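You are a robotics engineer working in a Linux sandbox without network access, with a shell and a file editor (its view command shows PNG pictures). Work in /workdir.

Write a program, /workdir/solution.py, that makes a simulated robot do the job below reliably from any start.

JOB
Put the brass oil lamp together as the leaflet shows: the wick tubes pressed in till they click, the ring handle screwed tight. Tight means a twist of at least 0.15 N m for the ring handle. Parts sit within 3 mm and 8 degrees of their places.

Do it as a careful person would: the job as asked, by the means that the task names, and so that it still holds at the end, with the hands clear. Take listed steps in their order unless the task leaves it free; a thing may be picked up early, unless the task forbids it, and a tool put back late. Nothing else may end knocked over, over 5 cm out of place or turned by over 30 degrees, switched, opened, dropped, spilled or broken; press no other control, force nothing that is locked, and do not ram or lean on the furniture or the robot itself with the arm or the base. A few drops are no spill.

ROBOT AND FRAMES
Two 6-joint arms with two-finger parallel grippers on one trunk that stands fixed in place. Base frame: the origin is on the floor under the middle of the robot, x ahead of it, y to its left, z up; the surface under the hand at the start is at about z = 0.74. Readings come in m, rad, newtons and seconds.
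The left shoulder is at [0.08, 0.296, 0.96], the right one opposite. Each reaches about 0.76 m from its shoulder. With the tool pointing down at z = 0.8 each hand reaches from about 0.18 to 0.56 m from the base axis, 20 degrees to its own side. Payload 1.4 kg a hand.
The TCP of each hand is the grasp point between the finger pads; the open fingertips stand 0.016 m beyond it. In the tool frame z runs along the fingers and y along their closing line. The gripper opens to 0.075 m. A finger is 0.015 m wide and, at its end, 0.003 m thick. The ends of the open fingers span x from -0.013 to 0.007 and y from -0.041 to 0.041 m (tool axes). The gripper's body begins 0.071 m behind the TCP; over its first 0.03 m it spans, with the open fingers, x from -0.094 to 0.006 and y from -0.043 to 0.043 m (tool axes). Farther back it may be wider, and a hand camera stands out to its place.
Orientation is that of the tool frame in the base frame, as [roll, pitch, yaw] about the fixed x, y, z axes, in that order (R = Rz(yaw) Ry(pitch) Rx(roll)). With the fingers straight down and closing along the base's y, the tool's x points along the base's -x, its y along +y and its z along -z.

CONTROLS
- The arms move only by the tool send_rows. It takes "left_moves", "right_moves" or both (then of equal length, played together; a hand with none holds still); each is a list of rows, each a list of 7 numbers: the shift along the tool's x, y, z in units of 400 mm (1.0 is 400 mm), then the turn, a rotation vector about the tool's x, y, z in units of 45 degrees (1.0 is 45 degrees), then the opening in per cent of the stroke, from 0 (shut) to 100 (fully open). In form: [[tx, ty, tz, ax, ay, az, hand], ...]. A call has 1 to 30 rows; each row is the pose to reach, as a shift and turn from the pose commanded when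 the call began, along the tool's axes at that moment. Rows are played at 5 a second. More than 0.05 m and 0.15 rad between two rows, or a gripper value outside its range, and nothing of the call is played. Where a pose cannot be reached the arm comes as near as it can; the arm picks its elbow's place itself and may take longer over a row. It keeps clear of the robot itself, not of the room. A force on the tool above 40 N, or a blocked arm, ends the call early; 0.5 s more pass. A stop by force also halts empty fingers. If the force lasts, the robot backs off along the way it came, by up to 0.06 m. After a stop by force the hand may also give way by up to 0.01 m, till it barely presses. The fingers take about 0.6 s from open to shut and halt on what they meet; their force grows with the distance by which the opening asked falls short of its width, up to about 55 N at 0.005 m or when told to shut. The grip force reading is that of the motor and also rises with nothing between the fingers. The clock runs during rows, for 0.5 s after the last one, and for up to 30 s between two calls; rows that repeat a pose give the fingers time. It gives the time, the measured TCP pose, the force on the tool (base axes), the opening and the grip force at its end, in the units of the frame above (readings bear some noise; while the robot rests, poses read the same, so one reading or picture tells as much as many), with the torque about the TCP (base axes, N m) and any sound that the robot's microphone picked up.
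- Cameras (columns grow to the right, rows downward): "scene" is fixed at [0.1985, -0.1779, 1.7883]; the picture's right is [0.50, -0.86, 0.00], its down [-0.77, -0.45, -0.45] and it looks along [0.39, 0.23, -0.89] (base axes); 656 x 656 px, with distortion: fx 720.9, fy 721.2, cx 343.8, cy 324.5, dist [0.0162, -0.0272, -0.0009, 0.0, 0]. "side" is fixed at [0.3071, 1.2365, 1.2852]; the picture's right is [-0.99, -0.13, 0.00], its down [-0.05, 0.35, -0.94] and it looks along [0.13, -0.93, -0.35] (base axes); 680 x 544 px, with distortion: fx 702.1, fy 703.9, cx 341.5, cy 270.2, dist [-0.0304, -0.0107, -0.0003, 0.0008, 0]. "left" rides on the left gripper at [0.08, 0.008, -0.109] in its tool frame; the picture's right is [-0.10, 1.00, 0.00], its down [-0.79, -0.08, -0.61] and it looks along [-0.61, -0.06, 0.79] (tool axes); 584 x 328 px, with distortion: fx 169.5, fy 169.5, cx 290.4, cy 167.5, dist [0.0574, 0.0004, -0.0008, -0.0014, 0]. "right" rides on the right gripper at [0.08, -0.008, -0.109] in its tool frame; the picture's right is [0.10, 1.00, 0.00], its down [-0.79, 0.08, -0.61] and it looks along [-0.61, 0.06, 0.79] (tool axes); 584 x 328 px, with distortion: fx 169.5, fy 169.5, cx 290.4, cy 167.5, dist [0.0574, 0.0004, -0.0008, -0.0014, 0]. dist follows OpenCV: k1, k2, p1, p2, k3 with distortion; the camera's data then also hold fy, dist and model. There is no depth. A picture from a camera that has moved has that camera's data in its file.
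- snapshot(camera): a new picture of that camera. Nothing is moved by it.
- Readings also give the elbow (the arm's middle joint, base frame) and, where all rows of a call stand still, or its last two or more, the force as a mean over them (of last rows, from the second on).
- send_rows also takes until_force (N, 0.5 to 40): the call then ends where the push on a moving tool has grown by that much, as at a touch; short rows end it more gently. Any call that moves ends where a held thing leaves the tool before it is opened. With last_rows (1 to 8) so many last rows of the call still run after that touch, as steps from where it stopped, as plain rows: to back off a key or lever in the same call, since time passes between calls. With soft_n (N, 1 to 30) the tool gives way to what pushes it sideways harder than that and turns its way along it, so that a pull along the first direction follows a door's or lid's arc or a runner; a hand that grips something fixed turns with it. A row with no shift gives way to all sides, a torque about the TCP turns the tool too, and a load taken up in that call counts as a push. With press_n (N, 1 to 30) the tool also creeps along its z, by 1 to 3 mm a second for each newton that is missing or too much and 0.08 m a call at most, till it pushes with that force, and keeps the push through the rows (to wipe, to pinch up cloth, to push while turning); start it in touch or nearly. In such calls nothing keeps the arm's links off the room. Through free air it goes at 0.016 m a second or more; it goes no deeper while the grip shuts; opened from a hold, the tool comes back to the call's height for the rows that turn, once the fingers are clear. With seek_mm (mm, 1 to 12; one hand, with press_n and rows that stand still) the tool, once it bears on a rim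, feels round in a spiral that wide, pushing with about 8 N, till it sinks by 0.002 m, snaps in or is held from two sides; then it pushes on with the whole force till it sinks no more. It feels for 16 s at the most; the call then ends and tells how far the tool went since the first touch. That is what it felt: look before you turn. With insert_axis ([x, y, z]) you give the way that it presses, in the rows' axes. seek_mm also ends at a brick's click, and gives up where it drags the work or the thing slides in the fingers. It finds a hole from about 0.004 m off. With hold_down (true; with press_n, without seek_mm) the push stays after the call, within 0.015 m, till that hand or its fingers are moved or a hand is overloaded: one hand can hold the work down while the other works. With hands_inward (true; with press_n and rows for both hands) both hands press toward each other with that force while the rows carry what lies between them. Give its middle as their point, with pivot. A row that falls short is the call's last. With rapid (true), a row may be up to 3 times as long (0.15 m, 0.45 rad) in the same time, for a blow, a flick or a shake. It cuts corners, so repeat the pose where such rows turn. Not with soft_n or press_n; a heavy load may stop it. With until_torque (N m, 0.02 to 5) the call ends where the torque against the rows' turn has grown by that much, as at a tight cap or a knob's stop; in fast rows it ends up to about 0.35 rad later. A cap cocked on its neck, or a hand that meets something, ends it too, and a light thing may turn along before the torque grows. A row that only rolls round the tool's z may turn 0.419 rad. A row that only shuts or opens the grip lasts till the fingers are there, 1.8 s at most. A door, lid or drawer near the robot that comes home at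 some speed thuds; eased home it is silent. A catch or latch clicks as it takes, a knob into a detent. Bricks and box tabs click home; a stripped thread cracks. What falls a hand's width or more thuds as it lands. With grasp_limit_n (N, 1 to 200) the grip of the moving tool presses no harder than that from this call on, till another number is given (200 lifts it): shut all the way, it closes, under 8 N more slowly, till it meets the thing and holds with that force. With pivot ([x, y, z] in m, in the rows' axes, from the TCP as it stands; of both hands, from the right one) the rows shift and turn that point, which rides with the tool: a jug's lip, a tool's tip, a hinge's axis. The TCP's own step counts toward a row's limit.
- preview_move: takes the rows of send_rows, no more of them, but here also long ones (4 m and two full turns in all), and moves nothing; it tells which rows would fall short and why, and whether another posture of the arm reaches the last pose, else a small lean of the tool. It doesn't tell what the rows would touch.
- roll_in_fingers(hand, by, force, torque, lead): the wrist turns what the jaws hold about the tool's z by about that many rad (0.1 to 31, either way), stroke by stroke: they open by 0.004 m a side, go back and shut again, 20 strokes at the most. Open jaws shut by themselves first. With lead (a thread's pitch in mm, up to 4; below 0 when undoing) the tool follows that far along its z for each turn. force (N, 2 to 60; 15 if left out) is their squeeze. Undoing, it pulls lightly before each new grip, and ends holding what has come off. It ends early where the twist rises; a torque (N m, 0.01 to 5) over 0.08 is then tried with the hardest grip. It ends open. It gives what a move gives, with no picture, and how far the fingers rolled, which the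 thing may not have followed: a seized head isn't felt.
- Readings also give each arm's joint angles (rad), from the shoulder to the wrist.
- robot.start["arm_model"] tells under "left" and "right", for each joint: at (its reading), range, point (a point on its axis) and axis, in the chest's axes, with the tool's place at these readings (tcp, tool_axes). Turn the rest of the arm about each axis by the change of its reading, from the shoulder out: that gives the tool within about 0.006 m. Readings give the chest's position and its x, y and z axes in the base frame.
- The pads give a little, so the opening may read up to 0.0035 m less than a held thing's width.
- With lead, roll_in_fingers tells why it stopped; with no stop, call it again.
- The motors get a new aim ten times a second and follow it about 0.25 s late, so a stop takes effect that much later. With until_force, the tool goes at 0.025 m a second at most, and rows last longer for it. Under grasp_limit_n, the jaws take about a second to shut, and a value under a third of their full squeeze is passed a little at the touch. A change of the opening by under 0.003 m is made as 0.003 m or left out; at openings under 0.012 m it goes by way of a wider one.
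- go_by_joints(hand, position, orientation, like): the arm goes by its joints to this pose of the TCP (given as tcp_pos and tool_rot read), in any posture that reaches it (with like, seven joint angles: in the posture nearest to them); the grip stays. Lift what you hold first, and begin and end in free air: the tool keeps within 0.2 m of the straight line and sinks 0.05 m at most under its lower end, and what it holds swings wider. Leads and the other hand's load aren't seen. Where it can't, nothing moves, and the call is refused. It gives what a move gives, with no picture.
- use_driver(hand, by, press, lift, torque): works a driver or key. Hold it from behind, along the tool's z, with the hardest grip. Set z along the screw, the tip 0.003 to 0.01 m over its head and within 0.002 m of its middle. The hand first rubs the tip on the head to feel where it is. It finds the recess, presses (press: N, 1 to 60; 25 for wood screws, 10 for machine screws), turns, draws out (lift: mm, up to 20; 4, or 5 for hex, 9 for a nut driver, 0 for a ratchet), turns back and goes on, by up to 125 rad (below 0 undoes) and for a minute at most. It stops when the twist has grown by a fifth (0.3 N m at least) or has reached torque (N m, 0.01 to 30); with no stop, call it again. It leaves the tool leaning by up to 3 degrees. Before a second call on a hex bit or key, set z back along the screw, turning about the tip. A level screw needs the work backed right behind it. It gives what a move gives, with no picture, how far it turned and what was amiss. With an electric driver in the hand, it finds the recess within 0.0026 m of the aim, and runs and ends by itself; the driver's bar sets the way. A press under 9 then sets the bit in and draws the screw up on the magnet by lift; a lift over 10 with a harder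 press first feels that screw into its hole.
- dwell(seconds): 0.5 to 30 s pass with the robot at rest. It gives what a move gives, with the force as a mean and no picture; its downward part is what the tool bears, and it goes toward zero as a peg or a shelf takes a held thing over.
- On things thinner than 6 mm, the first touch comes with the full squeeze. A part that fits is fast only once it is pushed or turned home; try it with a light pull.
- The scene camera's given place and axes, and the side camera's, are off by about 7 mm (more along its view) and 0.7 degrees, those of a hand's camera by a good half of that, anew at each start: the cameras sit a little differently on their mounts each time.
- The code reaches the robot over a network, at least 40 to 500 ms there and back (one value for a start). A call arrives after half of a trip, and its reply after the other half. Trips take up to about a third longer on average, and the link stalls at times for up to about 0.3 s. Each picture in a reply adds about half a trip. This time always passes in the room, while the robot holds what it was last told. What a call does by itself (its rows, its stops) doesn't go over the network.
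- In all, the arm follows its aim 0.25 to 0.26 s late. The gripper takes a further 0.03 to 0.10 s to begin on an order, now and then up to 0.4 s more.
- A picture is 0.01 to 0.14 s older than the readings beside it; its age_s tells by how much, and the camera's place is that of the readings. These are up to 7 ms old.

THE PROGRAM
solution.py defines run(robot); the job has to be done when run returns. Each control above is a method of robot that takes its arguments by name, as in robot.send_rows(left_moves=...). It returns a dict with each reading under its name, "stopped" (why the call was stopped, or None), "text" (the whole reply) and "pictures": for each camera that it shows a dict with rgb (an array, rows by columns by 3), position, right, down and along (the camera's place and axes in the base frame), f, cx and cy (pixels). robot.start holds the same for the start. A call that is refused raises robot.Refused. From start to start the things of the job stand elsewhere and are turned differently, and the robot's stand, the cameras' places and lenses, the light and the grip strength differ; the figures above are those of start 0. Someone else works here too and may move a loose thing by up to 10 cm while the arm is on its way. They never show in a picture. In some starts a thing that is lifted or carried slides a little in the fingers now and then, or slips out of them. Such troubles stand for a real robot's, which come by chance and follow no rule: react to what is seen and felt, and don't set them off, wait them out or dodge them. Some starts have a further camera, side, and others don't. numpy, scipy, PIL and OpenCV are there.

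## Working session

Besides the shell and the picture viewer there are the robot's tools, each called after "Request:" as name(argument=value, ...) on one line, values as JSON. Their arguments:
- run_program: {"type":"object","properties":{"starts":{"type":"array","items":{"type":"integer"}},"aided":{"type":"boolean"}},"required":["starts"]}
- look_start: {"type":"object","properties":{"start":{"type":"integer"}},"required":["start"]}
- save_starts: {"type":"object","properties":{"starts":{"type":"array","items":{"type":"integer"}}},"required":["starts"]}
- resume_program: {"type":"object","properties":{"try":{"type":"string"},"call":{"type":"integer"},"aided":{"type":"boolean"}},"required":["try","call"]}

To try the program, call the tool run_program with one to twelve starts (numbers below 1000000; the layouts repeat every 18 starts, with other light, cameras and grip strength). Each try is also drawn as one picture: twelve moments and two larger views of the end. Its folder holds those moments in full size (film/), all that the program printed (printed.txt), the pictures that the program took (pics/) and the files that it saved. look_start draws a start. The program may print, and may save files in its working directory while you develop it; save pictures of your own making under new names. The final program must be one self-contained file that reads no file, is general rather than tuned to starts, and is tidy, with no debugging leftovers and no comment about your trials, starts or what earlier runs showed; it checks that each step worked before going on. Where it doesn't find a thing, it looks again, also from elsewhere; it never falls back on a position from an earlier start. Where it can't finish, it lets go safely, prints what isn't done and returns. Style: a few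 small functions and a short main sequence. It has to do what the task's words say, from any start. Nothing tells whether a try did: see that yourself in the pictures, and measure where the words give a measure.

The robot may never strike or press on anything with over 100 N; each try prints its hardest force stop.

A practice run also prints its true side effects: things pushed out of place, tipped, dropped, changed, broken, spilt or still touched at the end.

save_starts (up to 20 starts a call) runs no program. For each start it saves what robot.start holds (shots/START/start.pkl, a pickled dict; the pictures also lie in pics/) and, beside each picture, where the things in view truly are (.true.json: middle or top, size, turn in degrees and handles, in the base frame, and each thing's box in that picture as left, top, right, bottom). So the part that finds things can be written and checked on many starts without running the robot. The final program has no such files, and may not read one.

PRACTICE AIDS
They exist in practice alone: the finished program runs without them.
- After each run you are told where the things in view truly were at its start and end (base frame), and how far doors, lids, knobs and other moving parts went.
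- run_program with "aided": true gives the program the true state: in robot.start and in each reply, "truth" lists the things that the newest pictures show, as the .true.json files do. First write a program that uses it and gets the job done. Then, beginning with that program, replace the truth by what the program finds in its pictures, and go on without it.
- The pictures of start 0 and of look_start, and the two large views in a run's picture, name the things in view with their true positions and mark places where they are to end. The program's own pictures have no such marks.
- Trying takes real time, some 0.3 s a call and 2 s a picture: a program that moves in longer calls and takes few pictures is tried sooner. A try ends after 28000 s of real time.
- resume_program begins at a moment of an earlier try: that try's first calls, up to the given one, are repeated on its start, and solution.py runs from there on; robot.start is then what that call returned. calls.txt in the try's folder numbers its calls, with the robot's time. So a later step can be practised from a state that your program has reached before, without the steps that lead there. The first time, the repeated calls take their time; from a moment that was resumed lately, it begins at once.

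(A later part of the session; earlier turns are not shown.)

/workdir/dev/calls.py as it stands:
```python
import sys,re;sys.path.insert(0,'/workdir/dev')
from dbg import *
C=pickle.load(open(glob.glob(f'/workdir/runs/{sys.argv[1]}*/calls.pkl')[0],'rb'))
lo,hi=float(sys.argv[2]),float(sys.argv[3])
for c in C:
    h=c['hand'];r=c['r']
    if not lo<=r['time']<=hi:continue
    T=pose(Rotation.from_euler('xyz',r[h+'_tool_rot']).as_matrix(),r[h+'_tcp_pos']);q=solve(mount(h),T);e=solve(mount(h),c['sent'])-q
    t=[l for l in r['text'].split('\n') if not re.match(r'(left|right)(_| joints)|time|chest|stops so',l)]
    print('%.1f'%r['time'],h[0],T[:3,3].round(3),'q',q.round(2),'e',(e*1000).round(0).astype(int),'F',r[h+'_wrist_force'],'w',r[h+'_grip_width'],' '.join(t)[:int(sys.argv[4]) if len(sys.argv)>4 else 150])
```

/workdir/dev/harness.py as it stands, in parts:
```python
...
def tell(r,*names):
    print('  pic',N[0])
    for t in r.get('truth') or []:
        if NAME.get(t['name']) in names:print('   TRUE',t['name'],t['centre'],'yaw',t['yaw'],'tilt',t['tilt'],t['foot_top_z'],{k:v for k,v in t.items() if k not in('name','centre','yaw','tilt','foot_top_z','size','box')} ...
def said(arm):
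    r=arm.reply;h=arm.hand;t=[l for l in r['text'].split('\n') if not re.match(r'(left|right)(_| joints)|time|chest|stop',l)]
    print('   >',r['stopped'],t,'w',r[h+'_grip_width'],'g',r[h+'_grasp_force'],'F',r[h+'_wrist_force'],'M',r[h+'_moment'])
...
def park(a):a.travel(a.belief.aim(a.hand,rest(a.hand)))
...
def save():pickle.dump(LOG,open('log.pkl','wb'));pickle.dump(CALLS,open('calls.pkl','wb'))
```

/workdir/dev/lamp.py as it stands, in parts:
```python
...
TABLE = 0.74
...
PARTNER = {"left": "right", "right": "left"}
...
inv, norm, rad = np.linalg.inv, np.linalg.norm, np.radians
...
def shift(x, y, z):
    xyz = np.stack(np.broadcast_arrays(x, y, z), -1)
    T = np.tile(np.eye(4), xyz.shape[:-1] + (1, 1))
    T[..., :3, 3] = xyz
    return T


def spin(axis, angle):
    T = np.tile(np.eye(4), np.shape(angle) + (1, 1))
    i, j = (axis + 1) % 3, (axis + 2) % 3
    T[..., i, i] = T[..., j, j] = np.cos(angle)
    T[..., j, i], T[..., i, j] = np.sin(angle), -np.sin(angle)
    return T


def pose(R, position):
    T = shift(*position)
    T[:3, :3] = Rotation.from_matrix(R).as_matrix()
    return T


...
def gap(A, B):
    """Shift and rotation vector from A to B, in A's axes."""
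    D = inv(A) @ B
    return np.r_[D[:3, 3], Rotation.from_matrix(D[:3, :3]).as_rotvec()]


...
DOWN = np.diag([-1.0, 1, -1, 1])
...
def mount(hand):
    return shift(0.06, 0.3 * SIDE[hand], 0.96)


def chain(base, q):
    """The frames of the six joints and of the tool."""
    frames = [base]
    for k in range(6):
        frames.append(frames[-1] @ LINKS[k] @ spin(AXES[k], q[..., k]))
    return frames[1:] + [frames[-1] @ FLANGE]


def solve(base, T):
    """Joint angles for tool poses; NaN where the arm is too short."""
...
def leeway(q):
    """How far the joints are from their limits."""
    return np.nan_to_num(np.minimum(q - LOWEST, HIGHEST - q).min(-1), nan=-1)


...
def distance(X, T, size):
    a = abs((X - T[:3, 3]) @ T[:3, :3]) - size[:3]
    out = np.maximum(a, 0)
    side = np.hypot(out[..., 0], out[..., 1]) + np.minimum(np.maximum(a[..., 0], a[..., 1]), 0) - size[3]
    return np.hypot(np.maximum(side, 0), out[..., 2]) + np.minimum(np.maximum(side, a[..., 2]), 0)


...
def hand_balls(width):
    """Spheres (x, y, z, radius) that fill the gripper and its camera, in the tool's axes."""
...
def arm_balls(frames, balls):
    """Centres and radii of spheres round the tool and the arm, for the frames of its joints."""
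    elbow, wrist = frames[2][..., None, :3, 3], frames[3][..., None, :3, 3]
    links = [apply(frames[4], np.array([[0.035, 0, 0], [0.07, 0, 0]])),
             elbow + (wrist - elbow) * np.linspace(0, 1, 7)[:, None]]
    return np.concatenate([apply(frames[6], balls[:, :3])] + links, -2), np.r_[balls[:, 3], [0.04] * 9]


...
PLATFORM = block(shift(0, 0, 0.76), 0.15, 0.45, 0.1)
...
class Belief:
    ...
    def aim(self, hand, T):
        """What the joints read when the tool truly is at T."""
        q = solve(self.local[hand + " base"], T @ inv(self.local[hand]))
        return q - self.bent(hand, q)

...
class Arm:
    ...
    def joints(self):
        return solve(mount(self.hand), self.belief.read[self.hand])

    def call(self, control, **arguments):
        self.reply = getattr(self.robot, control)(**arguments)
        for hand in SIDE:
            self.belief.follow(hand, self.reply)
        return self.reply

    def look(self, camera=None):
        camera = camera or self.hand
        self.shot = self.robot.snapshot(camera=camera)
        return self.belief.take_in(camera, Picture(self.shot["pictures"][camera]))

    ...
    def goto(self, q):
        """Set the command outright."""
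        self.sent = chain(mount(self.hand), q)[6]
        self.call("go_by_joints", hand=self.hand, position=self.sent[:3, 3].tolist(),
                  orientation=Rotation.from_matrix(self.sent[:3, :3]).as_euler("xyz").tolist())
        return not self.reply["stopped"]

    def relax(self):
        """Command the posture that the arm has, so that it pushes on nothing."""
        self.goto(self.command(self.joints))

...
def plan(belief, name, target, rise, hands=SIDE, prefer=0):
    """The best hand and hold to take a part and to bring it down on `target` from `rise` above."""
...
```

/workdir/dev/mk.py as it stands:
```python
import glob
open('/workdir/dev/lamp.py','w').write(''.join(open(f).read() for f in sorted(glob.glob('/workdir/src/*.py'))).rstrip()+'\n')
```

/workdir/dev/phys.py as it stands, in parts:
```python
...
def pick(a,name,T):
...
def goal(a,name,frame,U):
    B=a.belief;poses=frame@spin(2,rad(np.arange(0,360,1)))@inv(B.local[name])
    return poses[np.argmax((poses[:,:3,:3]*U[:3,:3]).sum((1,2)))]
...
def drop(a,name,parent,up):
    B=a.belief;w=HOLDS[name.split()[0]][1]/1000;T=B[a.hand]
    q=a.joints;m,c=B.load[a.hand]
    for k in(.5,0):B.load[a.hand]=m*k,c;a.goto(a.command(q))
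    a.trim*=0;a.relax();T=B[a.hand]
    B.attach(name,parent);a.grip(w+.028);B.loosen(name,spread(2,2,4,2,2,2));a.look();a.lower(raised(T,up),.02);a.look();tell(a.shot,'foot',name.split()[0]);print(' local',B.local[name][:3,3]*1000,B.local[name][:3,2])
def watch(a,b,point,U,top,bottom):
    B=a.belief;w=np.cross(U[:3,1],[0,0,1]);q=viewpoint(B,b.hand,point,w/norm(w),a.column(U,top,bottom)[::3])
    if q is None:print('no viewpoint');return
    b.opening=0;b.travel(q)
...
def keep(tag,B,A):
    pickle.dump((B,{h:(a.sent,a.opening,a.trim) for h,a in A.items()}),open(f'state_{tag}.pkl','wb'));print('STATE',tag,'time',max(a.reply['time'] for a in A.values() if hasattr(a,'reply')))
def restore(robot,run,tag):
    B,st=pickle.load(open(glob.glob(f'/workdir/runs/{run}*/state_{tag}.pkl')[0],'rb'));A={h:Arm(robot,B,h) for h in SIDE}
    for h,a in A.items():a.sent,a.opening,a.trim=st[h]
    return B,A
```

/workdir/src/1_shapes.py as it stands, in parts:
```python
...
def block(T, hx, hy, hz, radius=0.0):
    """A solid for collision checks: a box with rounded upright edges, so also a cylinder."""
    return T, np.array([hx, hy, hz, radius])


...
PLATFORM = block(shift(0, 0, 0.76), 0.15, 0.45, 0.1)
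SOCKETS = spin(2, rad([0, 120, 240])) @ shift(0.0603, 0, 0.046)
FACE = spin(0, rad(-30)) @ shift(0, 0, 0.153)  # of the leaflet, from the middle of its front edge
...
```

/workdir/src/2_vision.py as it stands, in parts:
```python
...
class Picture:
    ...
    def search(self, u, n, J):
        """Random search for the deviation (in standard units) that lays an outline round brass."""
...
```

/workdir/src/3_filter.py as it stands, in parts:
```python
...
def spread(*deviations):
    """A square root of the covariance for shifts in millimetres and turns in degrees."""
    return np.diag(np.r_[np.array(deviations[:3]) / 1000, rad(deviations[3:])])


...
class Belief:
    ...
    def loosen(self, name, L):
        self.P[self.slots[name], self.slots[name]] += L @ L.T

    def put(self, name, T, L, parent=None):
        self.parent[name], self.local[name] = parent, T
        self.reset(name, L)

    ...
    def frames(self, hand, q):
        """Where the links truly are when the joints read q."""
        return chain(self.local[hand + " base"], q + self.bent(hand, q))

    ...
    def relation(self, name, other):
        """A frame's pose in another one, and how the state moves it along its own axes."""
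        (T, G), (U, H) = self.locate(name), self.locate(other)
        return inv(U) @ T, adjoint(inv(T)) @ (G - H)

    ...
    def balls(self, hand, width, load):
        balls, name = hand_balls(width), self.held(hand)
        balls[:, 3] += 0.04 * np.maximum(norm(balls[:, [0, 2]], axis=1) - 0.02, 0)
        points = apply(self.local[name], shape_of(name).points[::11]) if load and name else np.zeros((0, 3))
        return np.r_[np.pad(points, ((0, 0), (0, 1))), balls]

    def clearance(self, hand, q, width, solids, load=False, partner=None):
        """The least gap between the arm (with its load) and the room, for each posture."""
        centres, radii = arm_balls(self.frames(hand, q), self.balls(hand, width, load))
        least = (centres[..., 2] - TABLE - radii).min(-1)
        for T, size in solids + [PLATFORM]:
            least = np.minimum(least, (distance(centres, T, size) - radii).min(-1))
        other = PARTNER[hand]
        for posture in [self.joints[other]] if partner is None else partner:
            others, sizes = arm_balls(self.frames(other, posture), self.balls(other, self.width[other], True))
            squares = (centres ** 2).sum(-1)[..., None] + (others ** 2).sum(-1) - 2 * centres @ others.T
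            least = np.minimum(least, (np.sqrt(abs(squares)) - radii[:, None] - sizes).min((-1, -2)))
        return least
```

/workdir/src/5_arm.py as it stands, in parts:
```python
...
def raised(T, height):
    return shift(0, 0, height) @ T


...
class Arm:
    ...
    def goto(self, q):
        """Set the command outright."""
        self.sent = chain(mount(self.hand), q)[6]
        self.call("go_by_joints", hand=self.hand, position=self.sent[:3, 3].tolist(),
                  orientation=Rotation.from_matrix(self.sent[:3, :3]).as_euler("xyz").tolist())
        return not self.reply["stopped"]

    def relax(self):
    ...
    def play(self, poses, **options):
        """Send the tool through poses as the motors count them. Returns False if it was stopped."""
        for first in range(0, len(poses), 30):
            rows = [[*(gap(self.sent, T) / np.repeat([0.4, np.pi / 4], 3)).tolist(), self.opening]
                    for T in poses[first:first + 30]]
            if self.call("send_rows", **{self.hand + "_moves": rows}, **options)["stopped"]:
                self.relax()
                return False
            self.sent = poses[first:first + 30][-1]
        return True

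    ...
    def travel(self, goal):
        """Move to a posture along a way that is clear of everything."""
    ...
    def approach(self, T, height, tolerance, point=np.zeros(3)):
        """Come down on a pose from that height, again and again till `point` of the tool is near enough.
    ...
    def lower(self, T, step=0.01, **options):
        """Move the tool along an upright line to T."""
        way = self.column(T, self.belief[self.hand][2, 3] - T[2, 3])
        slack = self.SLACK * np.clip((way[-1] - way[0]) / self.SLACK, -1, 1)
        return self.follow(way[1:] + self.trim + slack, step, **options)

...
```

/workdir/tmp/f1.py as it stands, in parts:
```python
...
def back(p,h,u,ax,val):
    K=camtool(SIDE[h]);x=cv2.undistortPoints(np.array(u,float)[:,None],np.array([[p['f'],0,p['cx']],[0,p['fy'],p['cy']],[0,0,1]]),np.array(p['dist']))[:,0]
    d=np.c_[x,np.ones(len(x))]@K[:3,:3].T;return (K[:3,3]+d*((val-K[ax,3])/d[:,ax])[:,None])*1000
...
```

View /workdir/tmp/a.png

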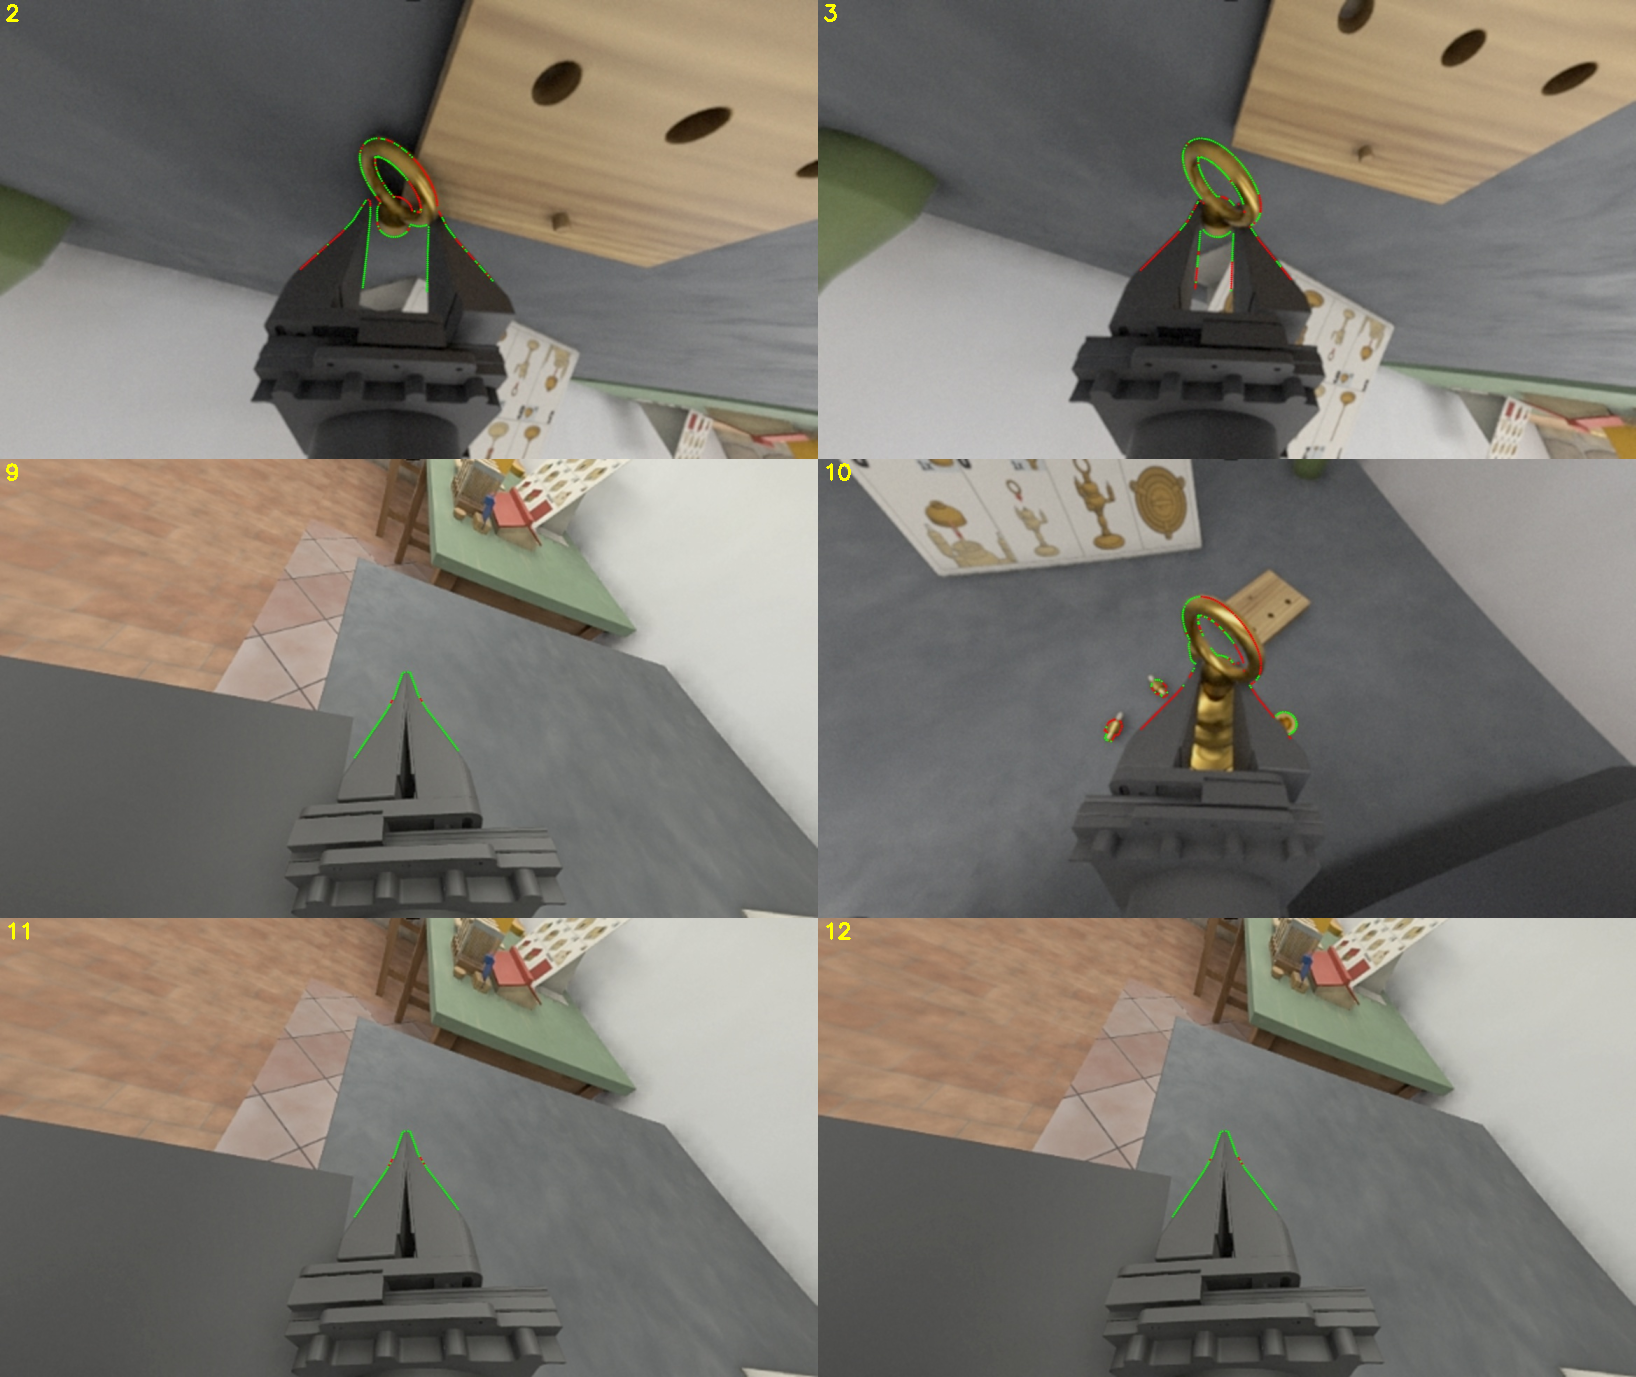

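```bash
cd /workdir && cat runs/023_start23/printed.txt | head -8; tail -26 runs/023_start23/calls.txt | tr '\n' ';'; python dev/calls.py 023 490 540 | cut -c1-150
```

```text
   > None [] w 0.0215 g 51.0 F [-1.9, -0.4, 1.8] M [-0.01, 0.11, 0.04]
  lifted [-0.4383 -1.6553 48.9047] [2.5, 0.8, -1.66]
  pic 3
   TRUE ring handle [0.597, -0.197, 0.803] yaw -60.0 tilt 83 [0.775, 0.831] 
 est [ 0.6269 -0.1813  0.7985] [-0.822  -0.5545  0.13  ] moved in hand [ 1.8 -2.   0.  -0.8  1.  -1. ]
  off [-1.0786  1.462   4.6083]
  off [-0.5537  1.3801  5.743 ]
  off [-0.3941  0.6826  3.9962]
280 493.2 s send_rows;281 497.4 s send_rows;282 497.8 s snapshot;283 500.5 s send_rows;284 500.8 s snapshot;285 502.9 s send_rows;286 506.1 s send_rows;287 507.5 s dwell;288 507.8 s snapshot;289 514.5 s send_rows;290 514.9 s snapshot;291 517.1 s send_rows;292 517.4 s snapshot;293 519.8 s send_rows;294 522.2 s send_rows;295 522.6 s snapshot;296 523.4 s snapshot;297 525.8 s send_rows;298 526.1 s snapshot;299 526.9 s snapshot;300 529.3 s send_rows;301 531.8 s send_rows;302 532.2 s snapshot;303 532.9 s snapshot;304 534.9 s send_rows;305 535.3 s snapshot;497.4 r [ 0.62  -0.185  0.817] q [0.22 1.23 0.54 0.99 0.05 0.41] e [  0  31 -18  13   5   8] F [-1.2, 0.6, 2.3] w 0.038 
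500.5 r [ 0.616 -0.184  0.756] q [0.22 1.3  0.64 0.85 0.05 0.42] e [  3   8  21 -17  -6  -8] F [0.6, -0.9, 2.7] w 0.038 
502.9 r [ 0.618 -0.183  0.756] q [0.22 1.3  0.66 0.83 0.04 0.41] e [ 2 14  6  4  0 -1] F [-1.9, -0.4, 1.8] w 0.0215 
506.1 r [ 0.618 -0.185  0.805] q [0.22 1.26 0.54 0.99 0.04 0.41] e [  0 -19  -9  -1   0   1] F [2.3, 0.2, -2.3] w 0.0212 
514.5 r [ 0.339 -0.001  0.982] q [ 1.24  0.48  1.69  1.   -1.03  1.56] e [  5   8   3  13 -24   1] F [0.3, 0.5, 1.4] w 0.0212 
517.1 l [0.187 0.423 0.907] q [-0.38  0.31  2.75  0.78  1.19 -0.4 ] e [  -36   415 -1461   116 -1813   603] F [-0.1, 0.9, 1.1] w 0.0 left hand out of 
519.8 r [ 0.336 -0.004  0.951] q [ 1.24  0.53  1.76  0.91 -1.04  1.55] e [ 4  6  2 -3 -5  1] F [0.1, 0.3, 0.9] w 0.0212 
522.2 r [ 0.336 -0.001  0.953] q [ 1.24  0.54  1.75  0.92 -1.04  1.56] e [ 2  4  4 -2 -3 -1] F [-0.8, -1.1, 1.1] w 0.0212 
525.8 r [ 0.336 -0.002  0.955] q [ 1.24  0.53  1.74  0.93 -1.04  1.56] e [ 3  9  6 -4 -8 -5] F [-0.4, 0.6, 0.2] w 0.0212 
529.3 r [ 0.336 -0.003  0.953] q [ 1.24  0.53  1.75  0.92 -1.05  1.55] e [ 3 11 -1  2 -5 -4] F [-0.3, 0.6, 0.2] w 0.0209 
531.8 r [ 0.337 -0.002  0.953] q [ 1.24  0.55  1.73  0.94 -1.05  1.54] e [  4   1  10 -14  -3   5] F [1.2, -0.1, 0.6] w 0.0209 
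534.9 r [ 0.336 -0.002  0.943] q [ 1.24  0.56  1.76  0.88 -1.05  1.56] e [  0  16  11 -22  -3   0] F [-0.8, -1.0, 2.8] w 0.0209 
```

```bash
cd /workdir && python dev/calls.py 023 517 518 900; python - <<'EOF'
import sys;sys.path.insert(0,'dev')
from dbg import *
C=pickle.load(open('runs/023_start23/calls.pkl','rb'))
B,st=pickle.load(open('runs/020_start23/state_cover.pkl','rb'));print(st['left'][0],solve(mount('left'),st['left'][0]),B.joints['left'])
c=[c for c in C if c['hand']=='left'][0];print(c['sent'],solve(mount('left'),c['sent']));print(c['r']['text'])
EOF
cat runs/020_start23/calls.txt | tail -5
```

```text
517.1 l [0.187 0.423 0.907] q [-0.38  0.31  2.75  0.78  1.19 -0.4 ] e [  -36   415 -1461   116 -1813   603] F [-0.1, 0.9, 1.1] w 0.0 left hand out of reach, approached as far as the arm can: row 4 (row 4: the arm would meet the robot's body; short by 0.018 m and 0.105 rad)
[[-0.9094 -0.4158  0.004   0.2401]
 [-0.4153  0.9086  0.0453  0.4441]
 [-0.0225  0.0395 -0.999   0.9983]
 [ 0.      0.      0.      1.    ]] [ 0.6144 -0.0202  1.77    1.3624  0.0347 -0.1861] [-0.356   0.059   2.468   1.18    1.0662 -0.243 ]
[[-0.9646  0.256  -0.0635  0.4271]
 [ 0.2405  0.7544 -0.6108  0.0246]
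 [-0.1085 -0.6044 -0.7892  0.9006]
 [ 0.      0.      0.      1.    ]] [-0.4136  0.7216  1.287   0.8999 -0.6247  0.208 ]
time: 517.1
left_tcp_pos: [0.1866, 0.4226, 0.9066]
left_tool_rot: [2.18, -1.047, 2.473]
left_wrist_force: [-0.1, 0.9, 1.1]
left_moment: [-0.03, 0.05, 0.02]
left_grip_width: 0.0
left_grasp_force: 40.0
left_joint angles: [0.377, 0.307, 0.0, 2.747, 0.784, 2.759, -0.396]
left_elbow: [0.1529, 0.263, 1.212]
left hand out of reach, approached as far as the arm can: row 4 (row 4: the arm would meet the robot's body; short by 0.018 m and 0.105 rad)
right_tcp_pos: [0.3383, -0.0014, 0.9822]
right_tool_rot: [3.094, -1.033, -0.298]
right_wrist_force: [0.6, -0.7, 1.3]
right_moment: [0.05, 0.06, -0.02]
right_grip_width: 0.0212
right_grasp_force: 50.7
right_joint angles: [1.237, 0.482, 0.0, 1.695, 0.998, 2.604, -1.559]
right_elbow: [0.107, -0.165, 1.1943]
left joints allow a turn about the tool's z of: [0.0, 0.0]
chest position: [-0.0001, 0.0001, 0.96]
chest axes: [[1.0, 0.0, 0.0], [0.0, 1.0, 0.0], [0.0, 0.0, 1.0]]
276 485.0 s snapshot
277 485.8 s snapshot
278 487.3 s send_rows
279 489.3 s send_rows
280 493.2 s send_rows
```

```bash
cd /workdir && python - <<'EOF'
import sys,re;sys.path.insert(0,'dev')
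from dbg import *
def d(h,q):
    F=chain(mount(h),np.array(q));b=hand_balls(0.04);c,r=arm_balls(F,b);c,r=c[:-7],r[:-7]
    up=np.linspace(F[1][:3,3],F[2][:3,3],20);fo=np.linspace(F[2][:3,3],F[3][:3,3],20)[:12];base=np.linspace(mount(h)[:3,3]-[0,0,.1],mount(h)[:3,3],8)
    return [(round((norm(c[:,None]-x,axis=-1)-r[:,None]).min(),3),int((norm(c[:,None]-x,axis=-1)-r[:,None]).min(1).argmin())) for x in(up,fo,base)],round((distance(c,*PLATFORM)-r).min(),3)
print(d('left',[-0.377,0.307,2.747,0.784,1.188,-0.396]),d('left',[-0.356,0.059,2.468,1.18,1.066,-0.243]))
for f in sorted(glob.glob('runs/*/calls.pkl')):
    for c in pickle.load(open(f,'rb')):
        m=re.search(r'.*out of reach.*',c['r']['text']);h=c['hand'];r=c['r']
        if m:
            q=solve(mount(h),pose(Rotation.from_euler('xyz',r[h+'_tool_rot']).as_matrix(),r[h+'_tcp_pos']));print(f[5:16],r['time'],q.round(2),d(h,q),m.group(0)[60:190])
EOF
```

```text
([(np.float64(0.048), 110), (np.float64(0.103), 110), (np.float64(0.078), 73)], np.float64(0.003)) ([(np.float64(0.06), 110), (np.float64(0.086), 110), (np.float64(0.114), 73)], np.float64(0.082))
020_start23 463.4 [-0.13 -0.28  3.06 -0.23  1.16 -1.97] ([(np.float64(0.076), 105), (np.float64(0.119), 110), (np.float64(0.095), 105)], np.float64(0.026)) w 5 (row 5: joint 3 at its end (1 is at the shoulder); short by 0.004 m and 0.017 rad)
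023_start23 517.1 [-0.38  0.31  2.75  0.78  1.19 -0.4 ] ([(np.float64(0.048), 110), (np.float64(0.103), 110), (np.float64(0.078), 73)], np.float64(0.003)) w 4 (row 4: the arm would meet the robot's body; short by 0.018 m and 0.105 rad)
```

```bash
cd /workdir && python dev/calls.py 020 417 494 260 | grep ' l '
```

```text
419.4 l [ 0.224 -0.013  0.889] q [-1.42  0.22  2.14  0.39  0.61 -0.6 ] e [0 0 0 0 0 0] F [0.0, -0.1, -0.8] w 0.0 
429.6 l [0.297 0.398 0.958] q [-0.28  0.13  2.3   0.92  1.07 -0.69] e [  895  -146  -528   445 -1039   506] F [-2.8, 1.6, 0.1] w 0.0 
463.4 l [0.242 0.447 0.929] q [-0.13 -0.28  3.06 -0.23  1.16 -1.97] e [-754 -233 -392   34 -702 2356] F [0.4, -0.6, 1.1] w 0.0 left hand out of reach, approached as far as the arm can: row 5 (row 5: joint 3 at its end (1 is at the shoulder); short by 0.004 m and 0.017 rad)
489.3 l [0.217 0.402 0.958] q [-0.36  0.06  2.47  1.18  1.07 -0.24] e [  972   -79  -701   182 -1031    56] F [-2.3, 3.4, 0.3] w 0.0 
```

```bash
cd /workdir && python - <<'EOF'
import sys,re;sys.path.insert(0,'dev')
from dbg import *
C=[c for c in pickle.load(open('runs/020_start23/calls.pkl','rb'))]
R=lambda r,h:pose(Rotation.from_euler('xyz',r[h+'_tool_rot']).as_matrix(),r[h+'_tcp_pos'])
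for c in C[:5]:print(c['hand'],c['opt'],c['r']['time'],R(c['r'],'left')[:3,3],c['r']['text'].split('\n')[9:10])
C=[c for c in C if c['hand']=='left']
for a,b in zip(C,C[1:]):print(b['r']['time'],'meant',gap(a['sent'],b['sent']),'got',gap(R(a['r'],'left'),R(b['r'],'left')))
EOF
sed -n 236,246p runs/020_start23/calls.txt; python dev/calls.py 019 400 420 | cut -c1-120; python dev/calls.py 019 300 420 | grep ' l ' | cut -c1-120
```

```text
left goto 419.4 [ 0.2238 -0.0126  0.8891] ['right_tcp_pos: [0.3385, -0.0104, 0.969]']
right goto 420.6 [ 0.2238 -0.0126  0.8891] ['right_tcp_pos: [0.3384, -0.0103, 0.969]']
right {} 422.9 [ 0.2238 -0.0126  0.8891] ['right_tcp_pos: [0.338, -0.0116, 1.0055]']
left {} 429.6 [0.297  0.398  0.9577] ['right_tcp_pos: [0.3382, -0.0114, 1.0063]']
right {} 433.3 [0.2971 0.398  0.9578] ['right_tcp_pos: [0.2505, -0.4295, 0.9935]']
429.6 meant [ 0.4355 -0.024  -0.1754  0.2839  0.8552 -2.1846] got [ 0.4109  0.0016 -0.0992  0.3221  1.2816 -0.3004]
463.4 meant [ 0.0843 -0.3568  0.0022  0.6545 -1.0684  0.5051] got [ 0.0322 -0.054   0.0473 -0.2255  0.0545  0.4926]
489.3 meant [-0.0125  0.3077 -0.1985 -0.6528  1.069  -0.5042] got [ 0.0118 -0.005  -0.0572  0.2874  0.0554 -0.569 ]
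236 414.1 s send_rows
237 414.5 s snapshot
238 417.0 s send_rows
239 418.3 s dwell
240 419.4 s go_by_joints
241 420.6 s go_by_joints
242 422.9 s send_rows
243 426.9 s send_rows
244 429.6 s send_rows
245 433.3 s send_rows
246 437.4 s send_rows
401.1 r [ 0.339 -0.008  0.954] q [0.8  0.38 1.47 0.97 0.04 0.09] e [ -1 -11   7  -7   1   2] F [0.5, 0.3, 0.3] w 0.0 
405.2 r [ 0.34  -0.008  0.948] q [0.8  0.37 1.51 0.93 0.04 0.1 ] e [ -4  24  27 -26   8   4] F [0.7, 1.0, 8.9] w 0.0 
408.0 r [ 0.338 -0.01   0.97 ] q [0.8  0.37 1.43 1.03 0.05 0.1 ] e [ -4  12 -19  13   5   6] F [-2.3, -1.4, -0.6] w 0.0 
410.0 r [ 0.339 -0.008  0.954] q [0.8  0.38 1.47 0.97 0.05 0.09] e [  0 -12  10  -8  -3   2] F [2.1, 1.5, 2.1] w 0.0 
414.1 r [ 0.34  -0.008  0.948] q [0.8  0.37 1.51 0.92 0.05 0.1 ] e [ -3  22  29 -27   1   7] F [1.2, 0.9, 9.0] w 0.0 
417.0 r [ 0.338 -0.011  0.968] q [0.8  0.37 1.43 1.02 0.05 0.1 ] e [ -3   7 -19  13   1   3] F [-2.0, -0.9, -1.7] w 0.0 
309.4 l [0.244 0.446 0.996] q [ 0.61 -0.01  1.77  1.35  0.04 -0.18] e [  3 -15   4  11   0  -3] F [3.3, 1.2, 1.5] w 0.0 
356.1 l [ 0.225 -0.013  0.891] q [-1.42  0.22  2.14  0.39  0.61 -0.6 ] e [-9 17 -8  1 -3 12] F [0.4, 2.4, 0.9] w 0.0 
```

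```bash
cd /workdir
python - <<'EOF'
import sys;sys.path.insert(0,'dev')
from dbg import *
for z in(.975,.99,1.02):
  print('z',z)
  for r in(.2,.25,.3,.34,.36,.38,.40,.42,.44):
    T=shift(.06+r,-.3,z)@spin(2,rad(np.arange(-120,121,15)))@DOWN;print(r,(leeway(solve(mount('right'),T))*100).round().astype(int))
EOF
cat > solution.py <<'EOF'
import sys;sys.path.insert(0,'/workdir/dev')
from phys import *
def run(robot):
  try:
    B,A=restore(robot,'023','ring');a,b=A['right'],A['left']
    b.relax();b.goto(B.aim('left',shift(.26,.4,.98)@DOWN));park(b)
    watch(a,b,B['ring'][:3,3],B['right'],.02,0);b.look();tell(b.shot,'ring')
    drop(a,'ring','foot',.08);b.look();tell(b.shot,'ring');a.call('dwell',seconds=5);b.look();tell(b.shot,'ring')
    keep('free',B,A)
  finally: save()
EOF
```

```text
z 0.975
0.2 [18 19 21 22 22 23 23 23 23 23 23 23 22 22 21 19 18]
0.25 [13 23 24 24 24 24 24 24 24 24 24 24 24 24 24 23 13]
0.3 [10 24 23 23 22 21 21 20 20 20 21 21 22 23 23 24 10]
0.34 [ 8 21 20 19 17 16 15 14 14 14 15 16 17 19 20 21  8]
0.36 [ 8 19 18 16 14 12 11 10 10 10 11 12 14 16 18 19  8]
0.38 [ 7 16 14 12 10  7  6  4  4  4  6  7 10 12 14 16  7]
0.4 [ 7 13 10  7  4  1 -2 -3 -4 -3 -2  1  4  7 10 13  7]
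0.42 [  6   8   4   0  -4  -9 -13 -17 -19 -17 -13  -9  -4   0   4   8   6]
0.44 [   5    2   -3   -9  -18 -100 -100 -100 -100 -100 -100 -100  -18   -9   -3    2    5]
z 0.99
0.2 [12 13 15 16 16 17 17 17 17 17 17 17 16 16 15 13 12]
0.25 [13 17 18 18 18 18 18 18 18 18 18 18 18 18 18 17 13]
0.3 [10 18 17 17 16 15 15 14 14 14 15 15 16 17 17 18 10]
0.34 [ 8 15 14 13 11 10  9  8  8  8  9 10 11 13 14 15  8]
0.36 [ 8 13 12 10  8  6  4  3  3  3  4  6  8 10 12 13  8]
0.38 [ 7 10  8  6  3  1 -1 -3 -3 -3 -1  1  3  6  8 10  7]
0.4 [  7   6   4   0  -3  -7 -10 -12 -13 -12 -10  -7  -3   0   4   6   7]
0.42 [   4    1   -3   -7  -13  -19  -28 -100 -100 -100  -28  -19  -13   -7   -3    1    4]
0.44 [  -2   -6  -12  -20 -100 -100 -100 -100 -100 -100 -100 -100 -100  -20  -12   -6   -2]
z 1.02
0.2 [0 2 3 4 5 5 5 6 6 6 5 5 5 4 3 2 0]
0.25 [5 6 6 6 6 6 6 6 6 6 6 6 6 6 6 6 5]
0.3 [6 6 5 5 4 3 2 2 2 2 2 3 4 5 5 6 6]
0.34 [ 4  3  2  0 -1 -3 -4 -5 -6 -5 -4 -3 -1  0  2  3  4]
0.36 [  2   1  -1  -3  -6  -8 -10 -11 -11 -11 -10  -8  -6  -3  -1   1   2]
0.38 [ -1  -3  -5  -8 -11 -15 -18 -20 -20 -20 -18 -15 -11  -8  -5  -3  -1]
0.4 [  -5   -7  -11  -15  -20  -27  -35 -100 -100 -100  -35  -27  -20  -15  -11   -7   -5]
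0.42 [ -10  -14  -20  -28 -100 -100 -100 -100 -100 -100 -100 -100 -100  -28  -20  -14  -10]
0.44 [ -18  -25 -100 -100 -100 -100 -100 -100 -100 -100 -100 -100 -100 -100 -100  -25  -18]
```

Request:
resume_program(try="023_start23", call=305, aided=true)

```text
start 23: the program crashed; ended at 532 s after 1 calls; force stops 0; side effects: none; picture: runs/024_start23/film.png
truly, at the start (base frame, m): lamp foot middle [0.563, 0.068, 0.837], turned 41.0 degrees; lamp stem middle [0.547, 0.253, 0.775], turned 57.0 degrees; oil font middle [0.348, 0.276, 0.768], turned -158.0 degrees; font cover middle [0.554, -0.271, 0.753], turned -57.0 degrees; wick tube middle [0.47, 0.2, 0.749], turned -108.0 degrees; wick tube middle [0.39, 0.12, 0.749], turned -34.0 degrees; wick tube middle [0.434, 0.054, 0.749], turned 22.0 degrees; ring handle middle [0.6, -0.198, 0.755], turned -62.0 degrees; parts board middle [0.524, -0.147, 0.753], turned -64.0 degrees
truly, at the end (base frame, m): lamp foot middle [0.334, 0.0, 0.837], turned -4.0 degrees; lamp stem middle [0.333, 0.0, 0.81], turned 47.0 degrees; oil font middle [0.349, -0.001, 0.873], turned 88.0 degrees; font cover middle [0.334, 0.0, 0.913], turned -20.0 degrees; wick tube middle [0.306, 0.053, 0.899], turned 65.0 degrees; wick tube middle [0.39, 0.12, 0.749], turned -34.0 degrees; wick tube middle [0.434, 0.054, 0.749], turned 22.0 degrees; ring handle middle [0.591, -0.129, 0.754], turned 49.0 degrees; parts board middle [0.524, -0.147, 0.753], turned -64.0 degrees; leaflet middle [0.803, 0.117, 0.873], turned -91.0 degrees; oil jug middle [0.899, -0.426, 0.81], turned -60.0 degrees
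Traceback (most recent call last):
  File "solution.py", line 6, in run
    b.relax();b.goto(B.aim('left',shift(.26,.4,.98)@DOWN));park(b)
    ~~~~~~~^^
  File "/workdir/dev/lamp.py", line 676, in relax
    self.goto(self.command(self.joints))
    ~~~~~~~~~^^^^^^^^^^^^^^^^^^^^^^^^^^^
  File "/workdir/dev/harness.py", line 36, in goto
    ok=_goto(a,q);CALLS.append(dict(hand=a.hand,sent=a.sent,load=a.belief.load[a.hand],opt='goto',ok=ok,r={k:v for k,v in a.reply.items() if k not in('pictures','truth')}));return ok
  File "/workdir/dev/lamp.py", line 670, in goto
    self.call("go_by_joints", hand=self.hand, position=self.sent[:3, 3].tolist(),
    ~~~~~~~~~^^^^^^^^^^^^^^^^^^^^^^^^^^^^^^^^^^^^^^^^^^^^^^^^^^^^^^^^^^^^^^^^^^^^
  File "/workdir/dev/lamp.py", line 652, in call
    self.reply = getattr(self.robot, control)(**arguments)
                 ~~~~~~~~~~~~~~~~~~~~~~~~~~~~^^^^^^^^^^^^^
Refused: it found no way there; nothing moved
```

```bash
cd /workdir
python - <<'EOF'
s=open('src/5_arm.py').read()
s=s.replace('''        self.sent = chain(mount(self.hand), q)[6]
        self.call("go_by_joints", hand=self.hand, position=self.sent[:3, 3].tolist(),
                  orientation=Rotation.from_matrix(self.sent[:3, :3]).as_euler("xyz").tolist())
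        return not self.reply["stopped"]
''','''        T = chain(mount(self.hand), q)[6]
        try:
            done = not self.call("go_by_joints", hand=self.hand, position=T[:3, 3].tolist(),
                                 orientation=Rotation.from_matrix(T[:3, :3]).as_euler("xyz").tolist())["stopped"]
        except self.robot.Refused:
            done = False
        self.sent = T if done else self.belief.read[self.hand]
        return done
''')
s=s.replace('''            if self.call("send_rows", **{self.hand + "_moves": rows}, **options)["stopped"]:
''','''            reply = self.call("send_rows", **{self.hand + "_moves": rows}, **options)
            if reply["stopped"] or "out of reach" in reply["text"]:
''')
open('src/5_arm.py','w').write(s)
s=open('src/3_filter.py').read()
s=s.replace('''        centres, radii = arm_balls(self.frames(hand, q), self.balls(hand, width, load))
        least = (centres[..., 2] - TABLE - radii).min(-1)
''','''        frames = self.frames(hand, q)
        centres, radii = arm_balls(frames, self.balls(hand, width, load))
        own = centres[..., :-7, :] @ frames[1][..., :3, :3] + inv(frames[1])[..., None, :3, 3]
        least = np.minimum((centres[..., 2] - TABLE - radii).min(-1),
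                           (distance(own, *UPPER_ARM) - radii[:-7]).min(-1))
''')
open('src/3_filter.py','w').write(s)
s=open('src/1_shapes.py').read()
s=s.replace("SOCKETS = ","UPPER_ARM = block(shift(0, 0, 0.1), 0, 0, 0.19, 0.055)\nSOCKETS = ")
open('src/1_shapes.py','w').write(s)
EOF
python dev/mk.py
cat > solution.py <<'EOF'
import sys;sys.path.insert(0,'/workdir/dev')
from phys import *
def run(robot):
  try:
    B,A=restore(robot,'020','cover');a,b=A['right'],A['left'];b.relax();park(b)
    B.put('ring',pickle.load(open('/workdir/tmp/ring23.pkl','rb')),spread(3,3,3,3,3,3));B.fixtures=[block(shift(.524,-.147,.749)@spin(2,rad(-64)),.075,.05,.009)]
    p=plan(B,'ring',B['foot']@shift(0,0,.19),.03,prefer=60)
    sc,h,T,U,lean=p;a=A[h];b=A[PARTNER[h]];name='ring';mouth=shift(0,0,.194)
    pick(a,name,T);top=lambda:goal(a,name,B['foot']@mouth,U);off=lambda:(inv(mouth)@B.relation(name,'foot')[0])[:3,3]
    if B.width[h]<.01:return
    a.travel(B.aim(h,raised(top(),.03)));a.look()
    watch(a,b,(B['foot']@mouth)[:3,3],top(),.02,-.008);b.look()
    for n in range(3):
        a.approach(raised(top(),.005),.025,.0008,B.local[name][:3,3]);a.look();b.look();print('  off',off()*1000)
        if norm(off()[:2])<.001:break
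    a.lower(raised(top(),-.012),.004);said(a);B.loosen(name,spread(.5,.5,.5,1,1,1));b.look();tell(b.shot,'ring');print('  off',off()*1000)
    drop(a,'ring','foot',.0);a.call('dwell',seconds=5);b.look();tell(b.shot,'ring')
    keep('free',B,A)
  finally: save()
EOF
```

```text
(no output)
```

Request:
resume_program(try="020_start23", call=280, aided=true)

```text
start 23: the program ran to its end; ended at 549 s after 29 calls; force stops 0; side effects: none; picture: runs/025_start23/film.png
truly, at the start (base frame, m): lamp foot middle [0.563, 0.068, 0.837], turned 41.0 degrees; lamp stem middle [0.547, 0.253, 0.775], turned 57.0 degrees; oil font middle [0.348, 0.276, 0.768], turned -158.0 degrees; font cover middle [0.554, -0.271, 0.753], turned -57.0 degrees; wick tube middle [0.47, 0.2, 0.749], turned -108.0 degrees; wick tube middle [0.39, 0.12, 0.749], turned -34.0 degrees; wick tube middle [0.434, 0.054, 0.749], turned 22.0 degrees; ring handle middle [0.6, -0.198, 0.755], turned -62.0 degrees; parts board middle [0.524, -0.147, 0.753], turned -64.0 degrees
truly, at the end (base frame, m): lamp foot middle [0.334, 0.0, 0.837], turned -4.0 degrees; lamp stem middle [0.333, 0.0, 0.81], turned 47.0 degrees; oil font middle [0.349, -0.001, 0.873], turned 88.0 degrees; font cover middle [0.334, 0.0, 0.913], turned -20.0 degrees; wick tube middle [0.39, 0.12, 0.749], turned -34.0 degrees; wick tube middle [0.434, 0.054, 0.749], turned 22.0 degrees; ring handle middle [0.334, 0.0, 0.964], turned 30.0 degrees; parts board middle [0.524, -0.147, 0.753], turned -64.0 degrees; leaflet middle [0.803, 0.117, 0.873], turned -91.0 degrees
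   > None [] w 0.0215 g 51.3 F [2.5, 0.0, 1.6] M [0.03, 0.12, 0.0]
  lifted [-1.3781 -1.5536 44.8615] [1.81, 0.15, -1.72]
  pic 3
   TRUE ring handle [0.595, -0.197, 0.798] yaw -59.0 tilt 84 [0.771, 0.826] 
 est [ 0.6253 -0.1812  0.7951] [-0.8226 -0.5585  0.1066] moved in hand [ 1.3 -1.5  0.3  0.8  1.9 -0.6]
  off [0.0598 0.6264 6.0001]
   > None [] w 0.0212 g 50.7 F [-1.2, -1.5, 3.6] M [0.05, 0.22, -0.07]
  pic 8
   TRUE ring handle [0.334, 0.0, 0.964] yaw 30.0 tilt 0 [0.931, 0.997] 
  off [ 0.3202 -0.5545 -3.0579]
  pic 10
   TRUE lamp foot [0.334, 0.0, 0.837] yaw -4.0 tilt 0 [0.74, 0.934] 
   TRUE ring handle [0.334, 0.0, 0.964] yaw 30.0 tilt 0 [0.931, 0.997] 
 local [  0.0704   0.2778 191.6069] [-0.0043 -0.0028  1.    ]
  pic 11
   TRUE ring handle [0.334, 0.0, 0.964] yaw 30.0 tilt 0 [0.931, 0.997] 
STATE free time 548.8
```

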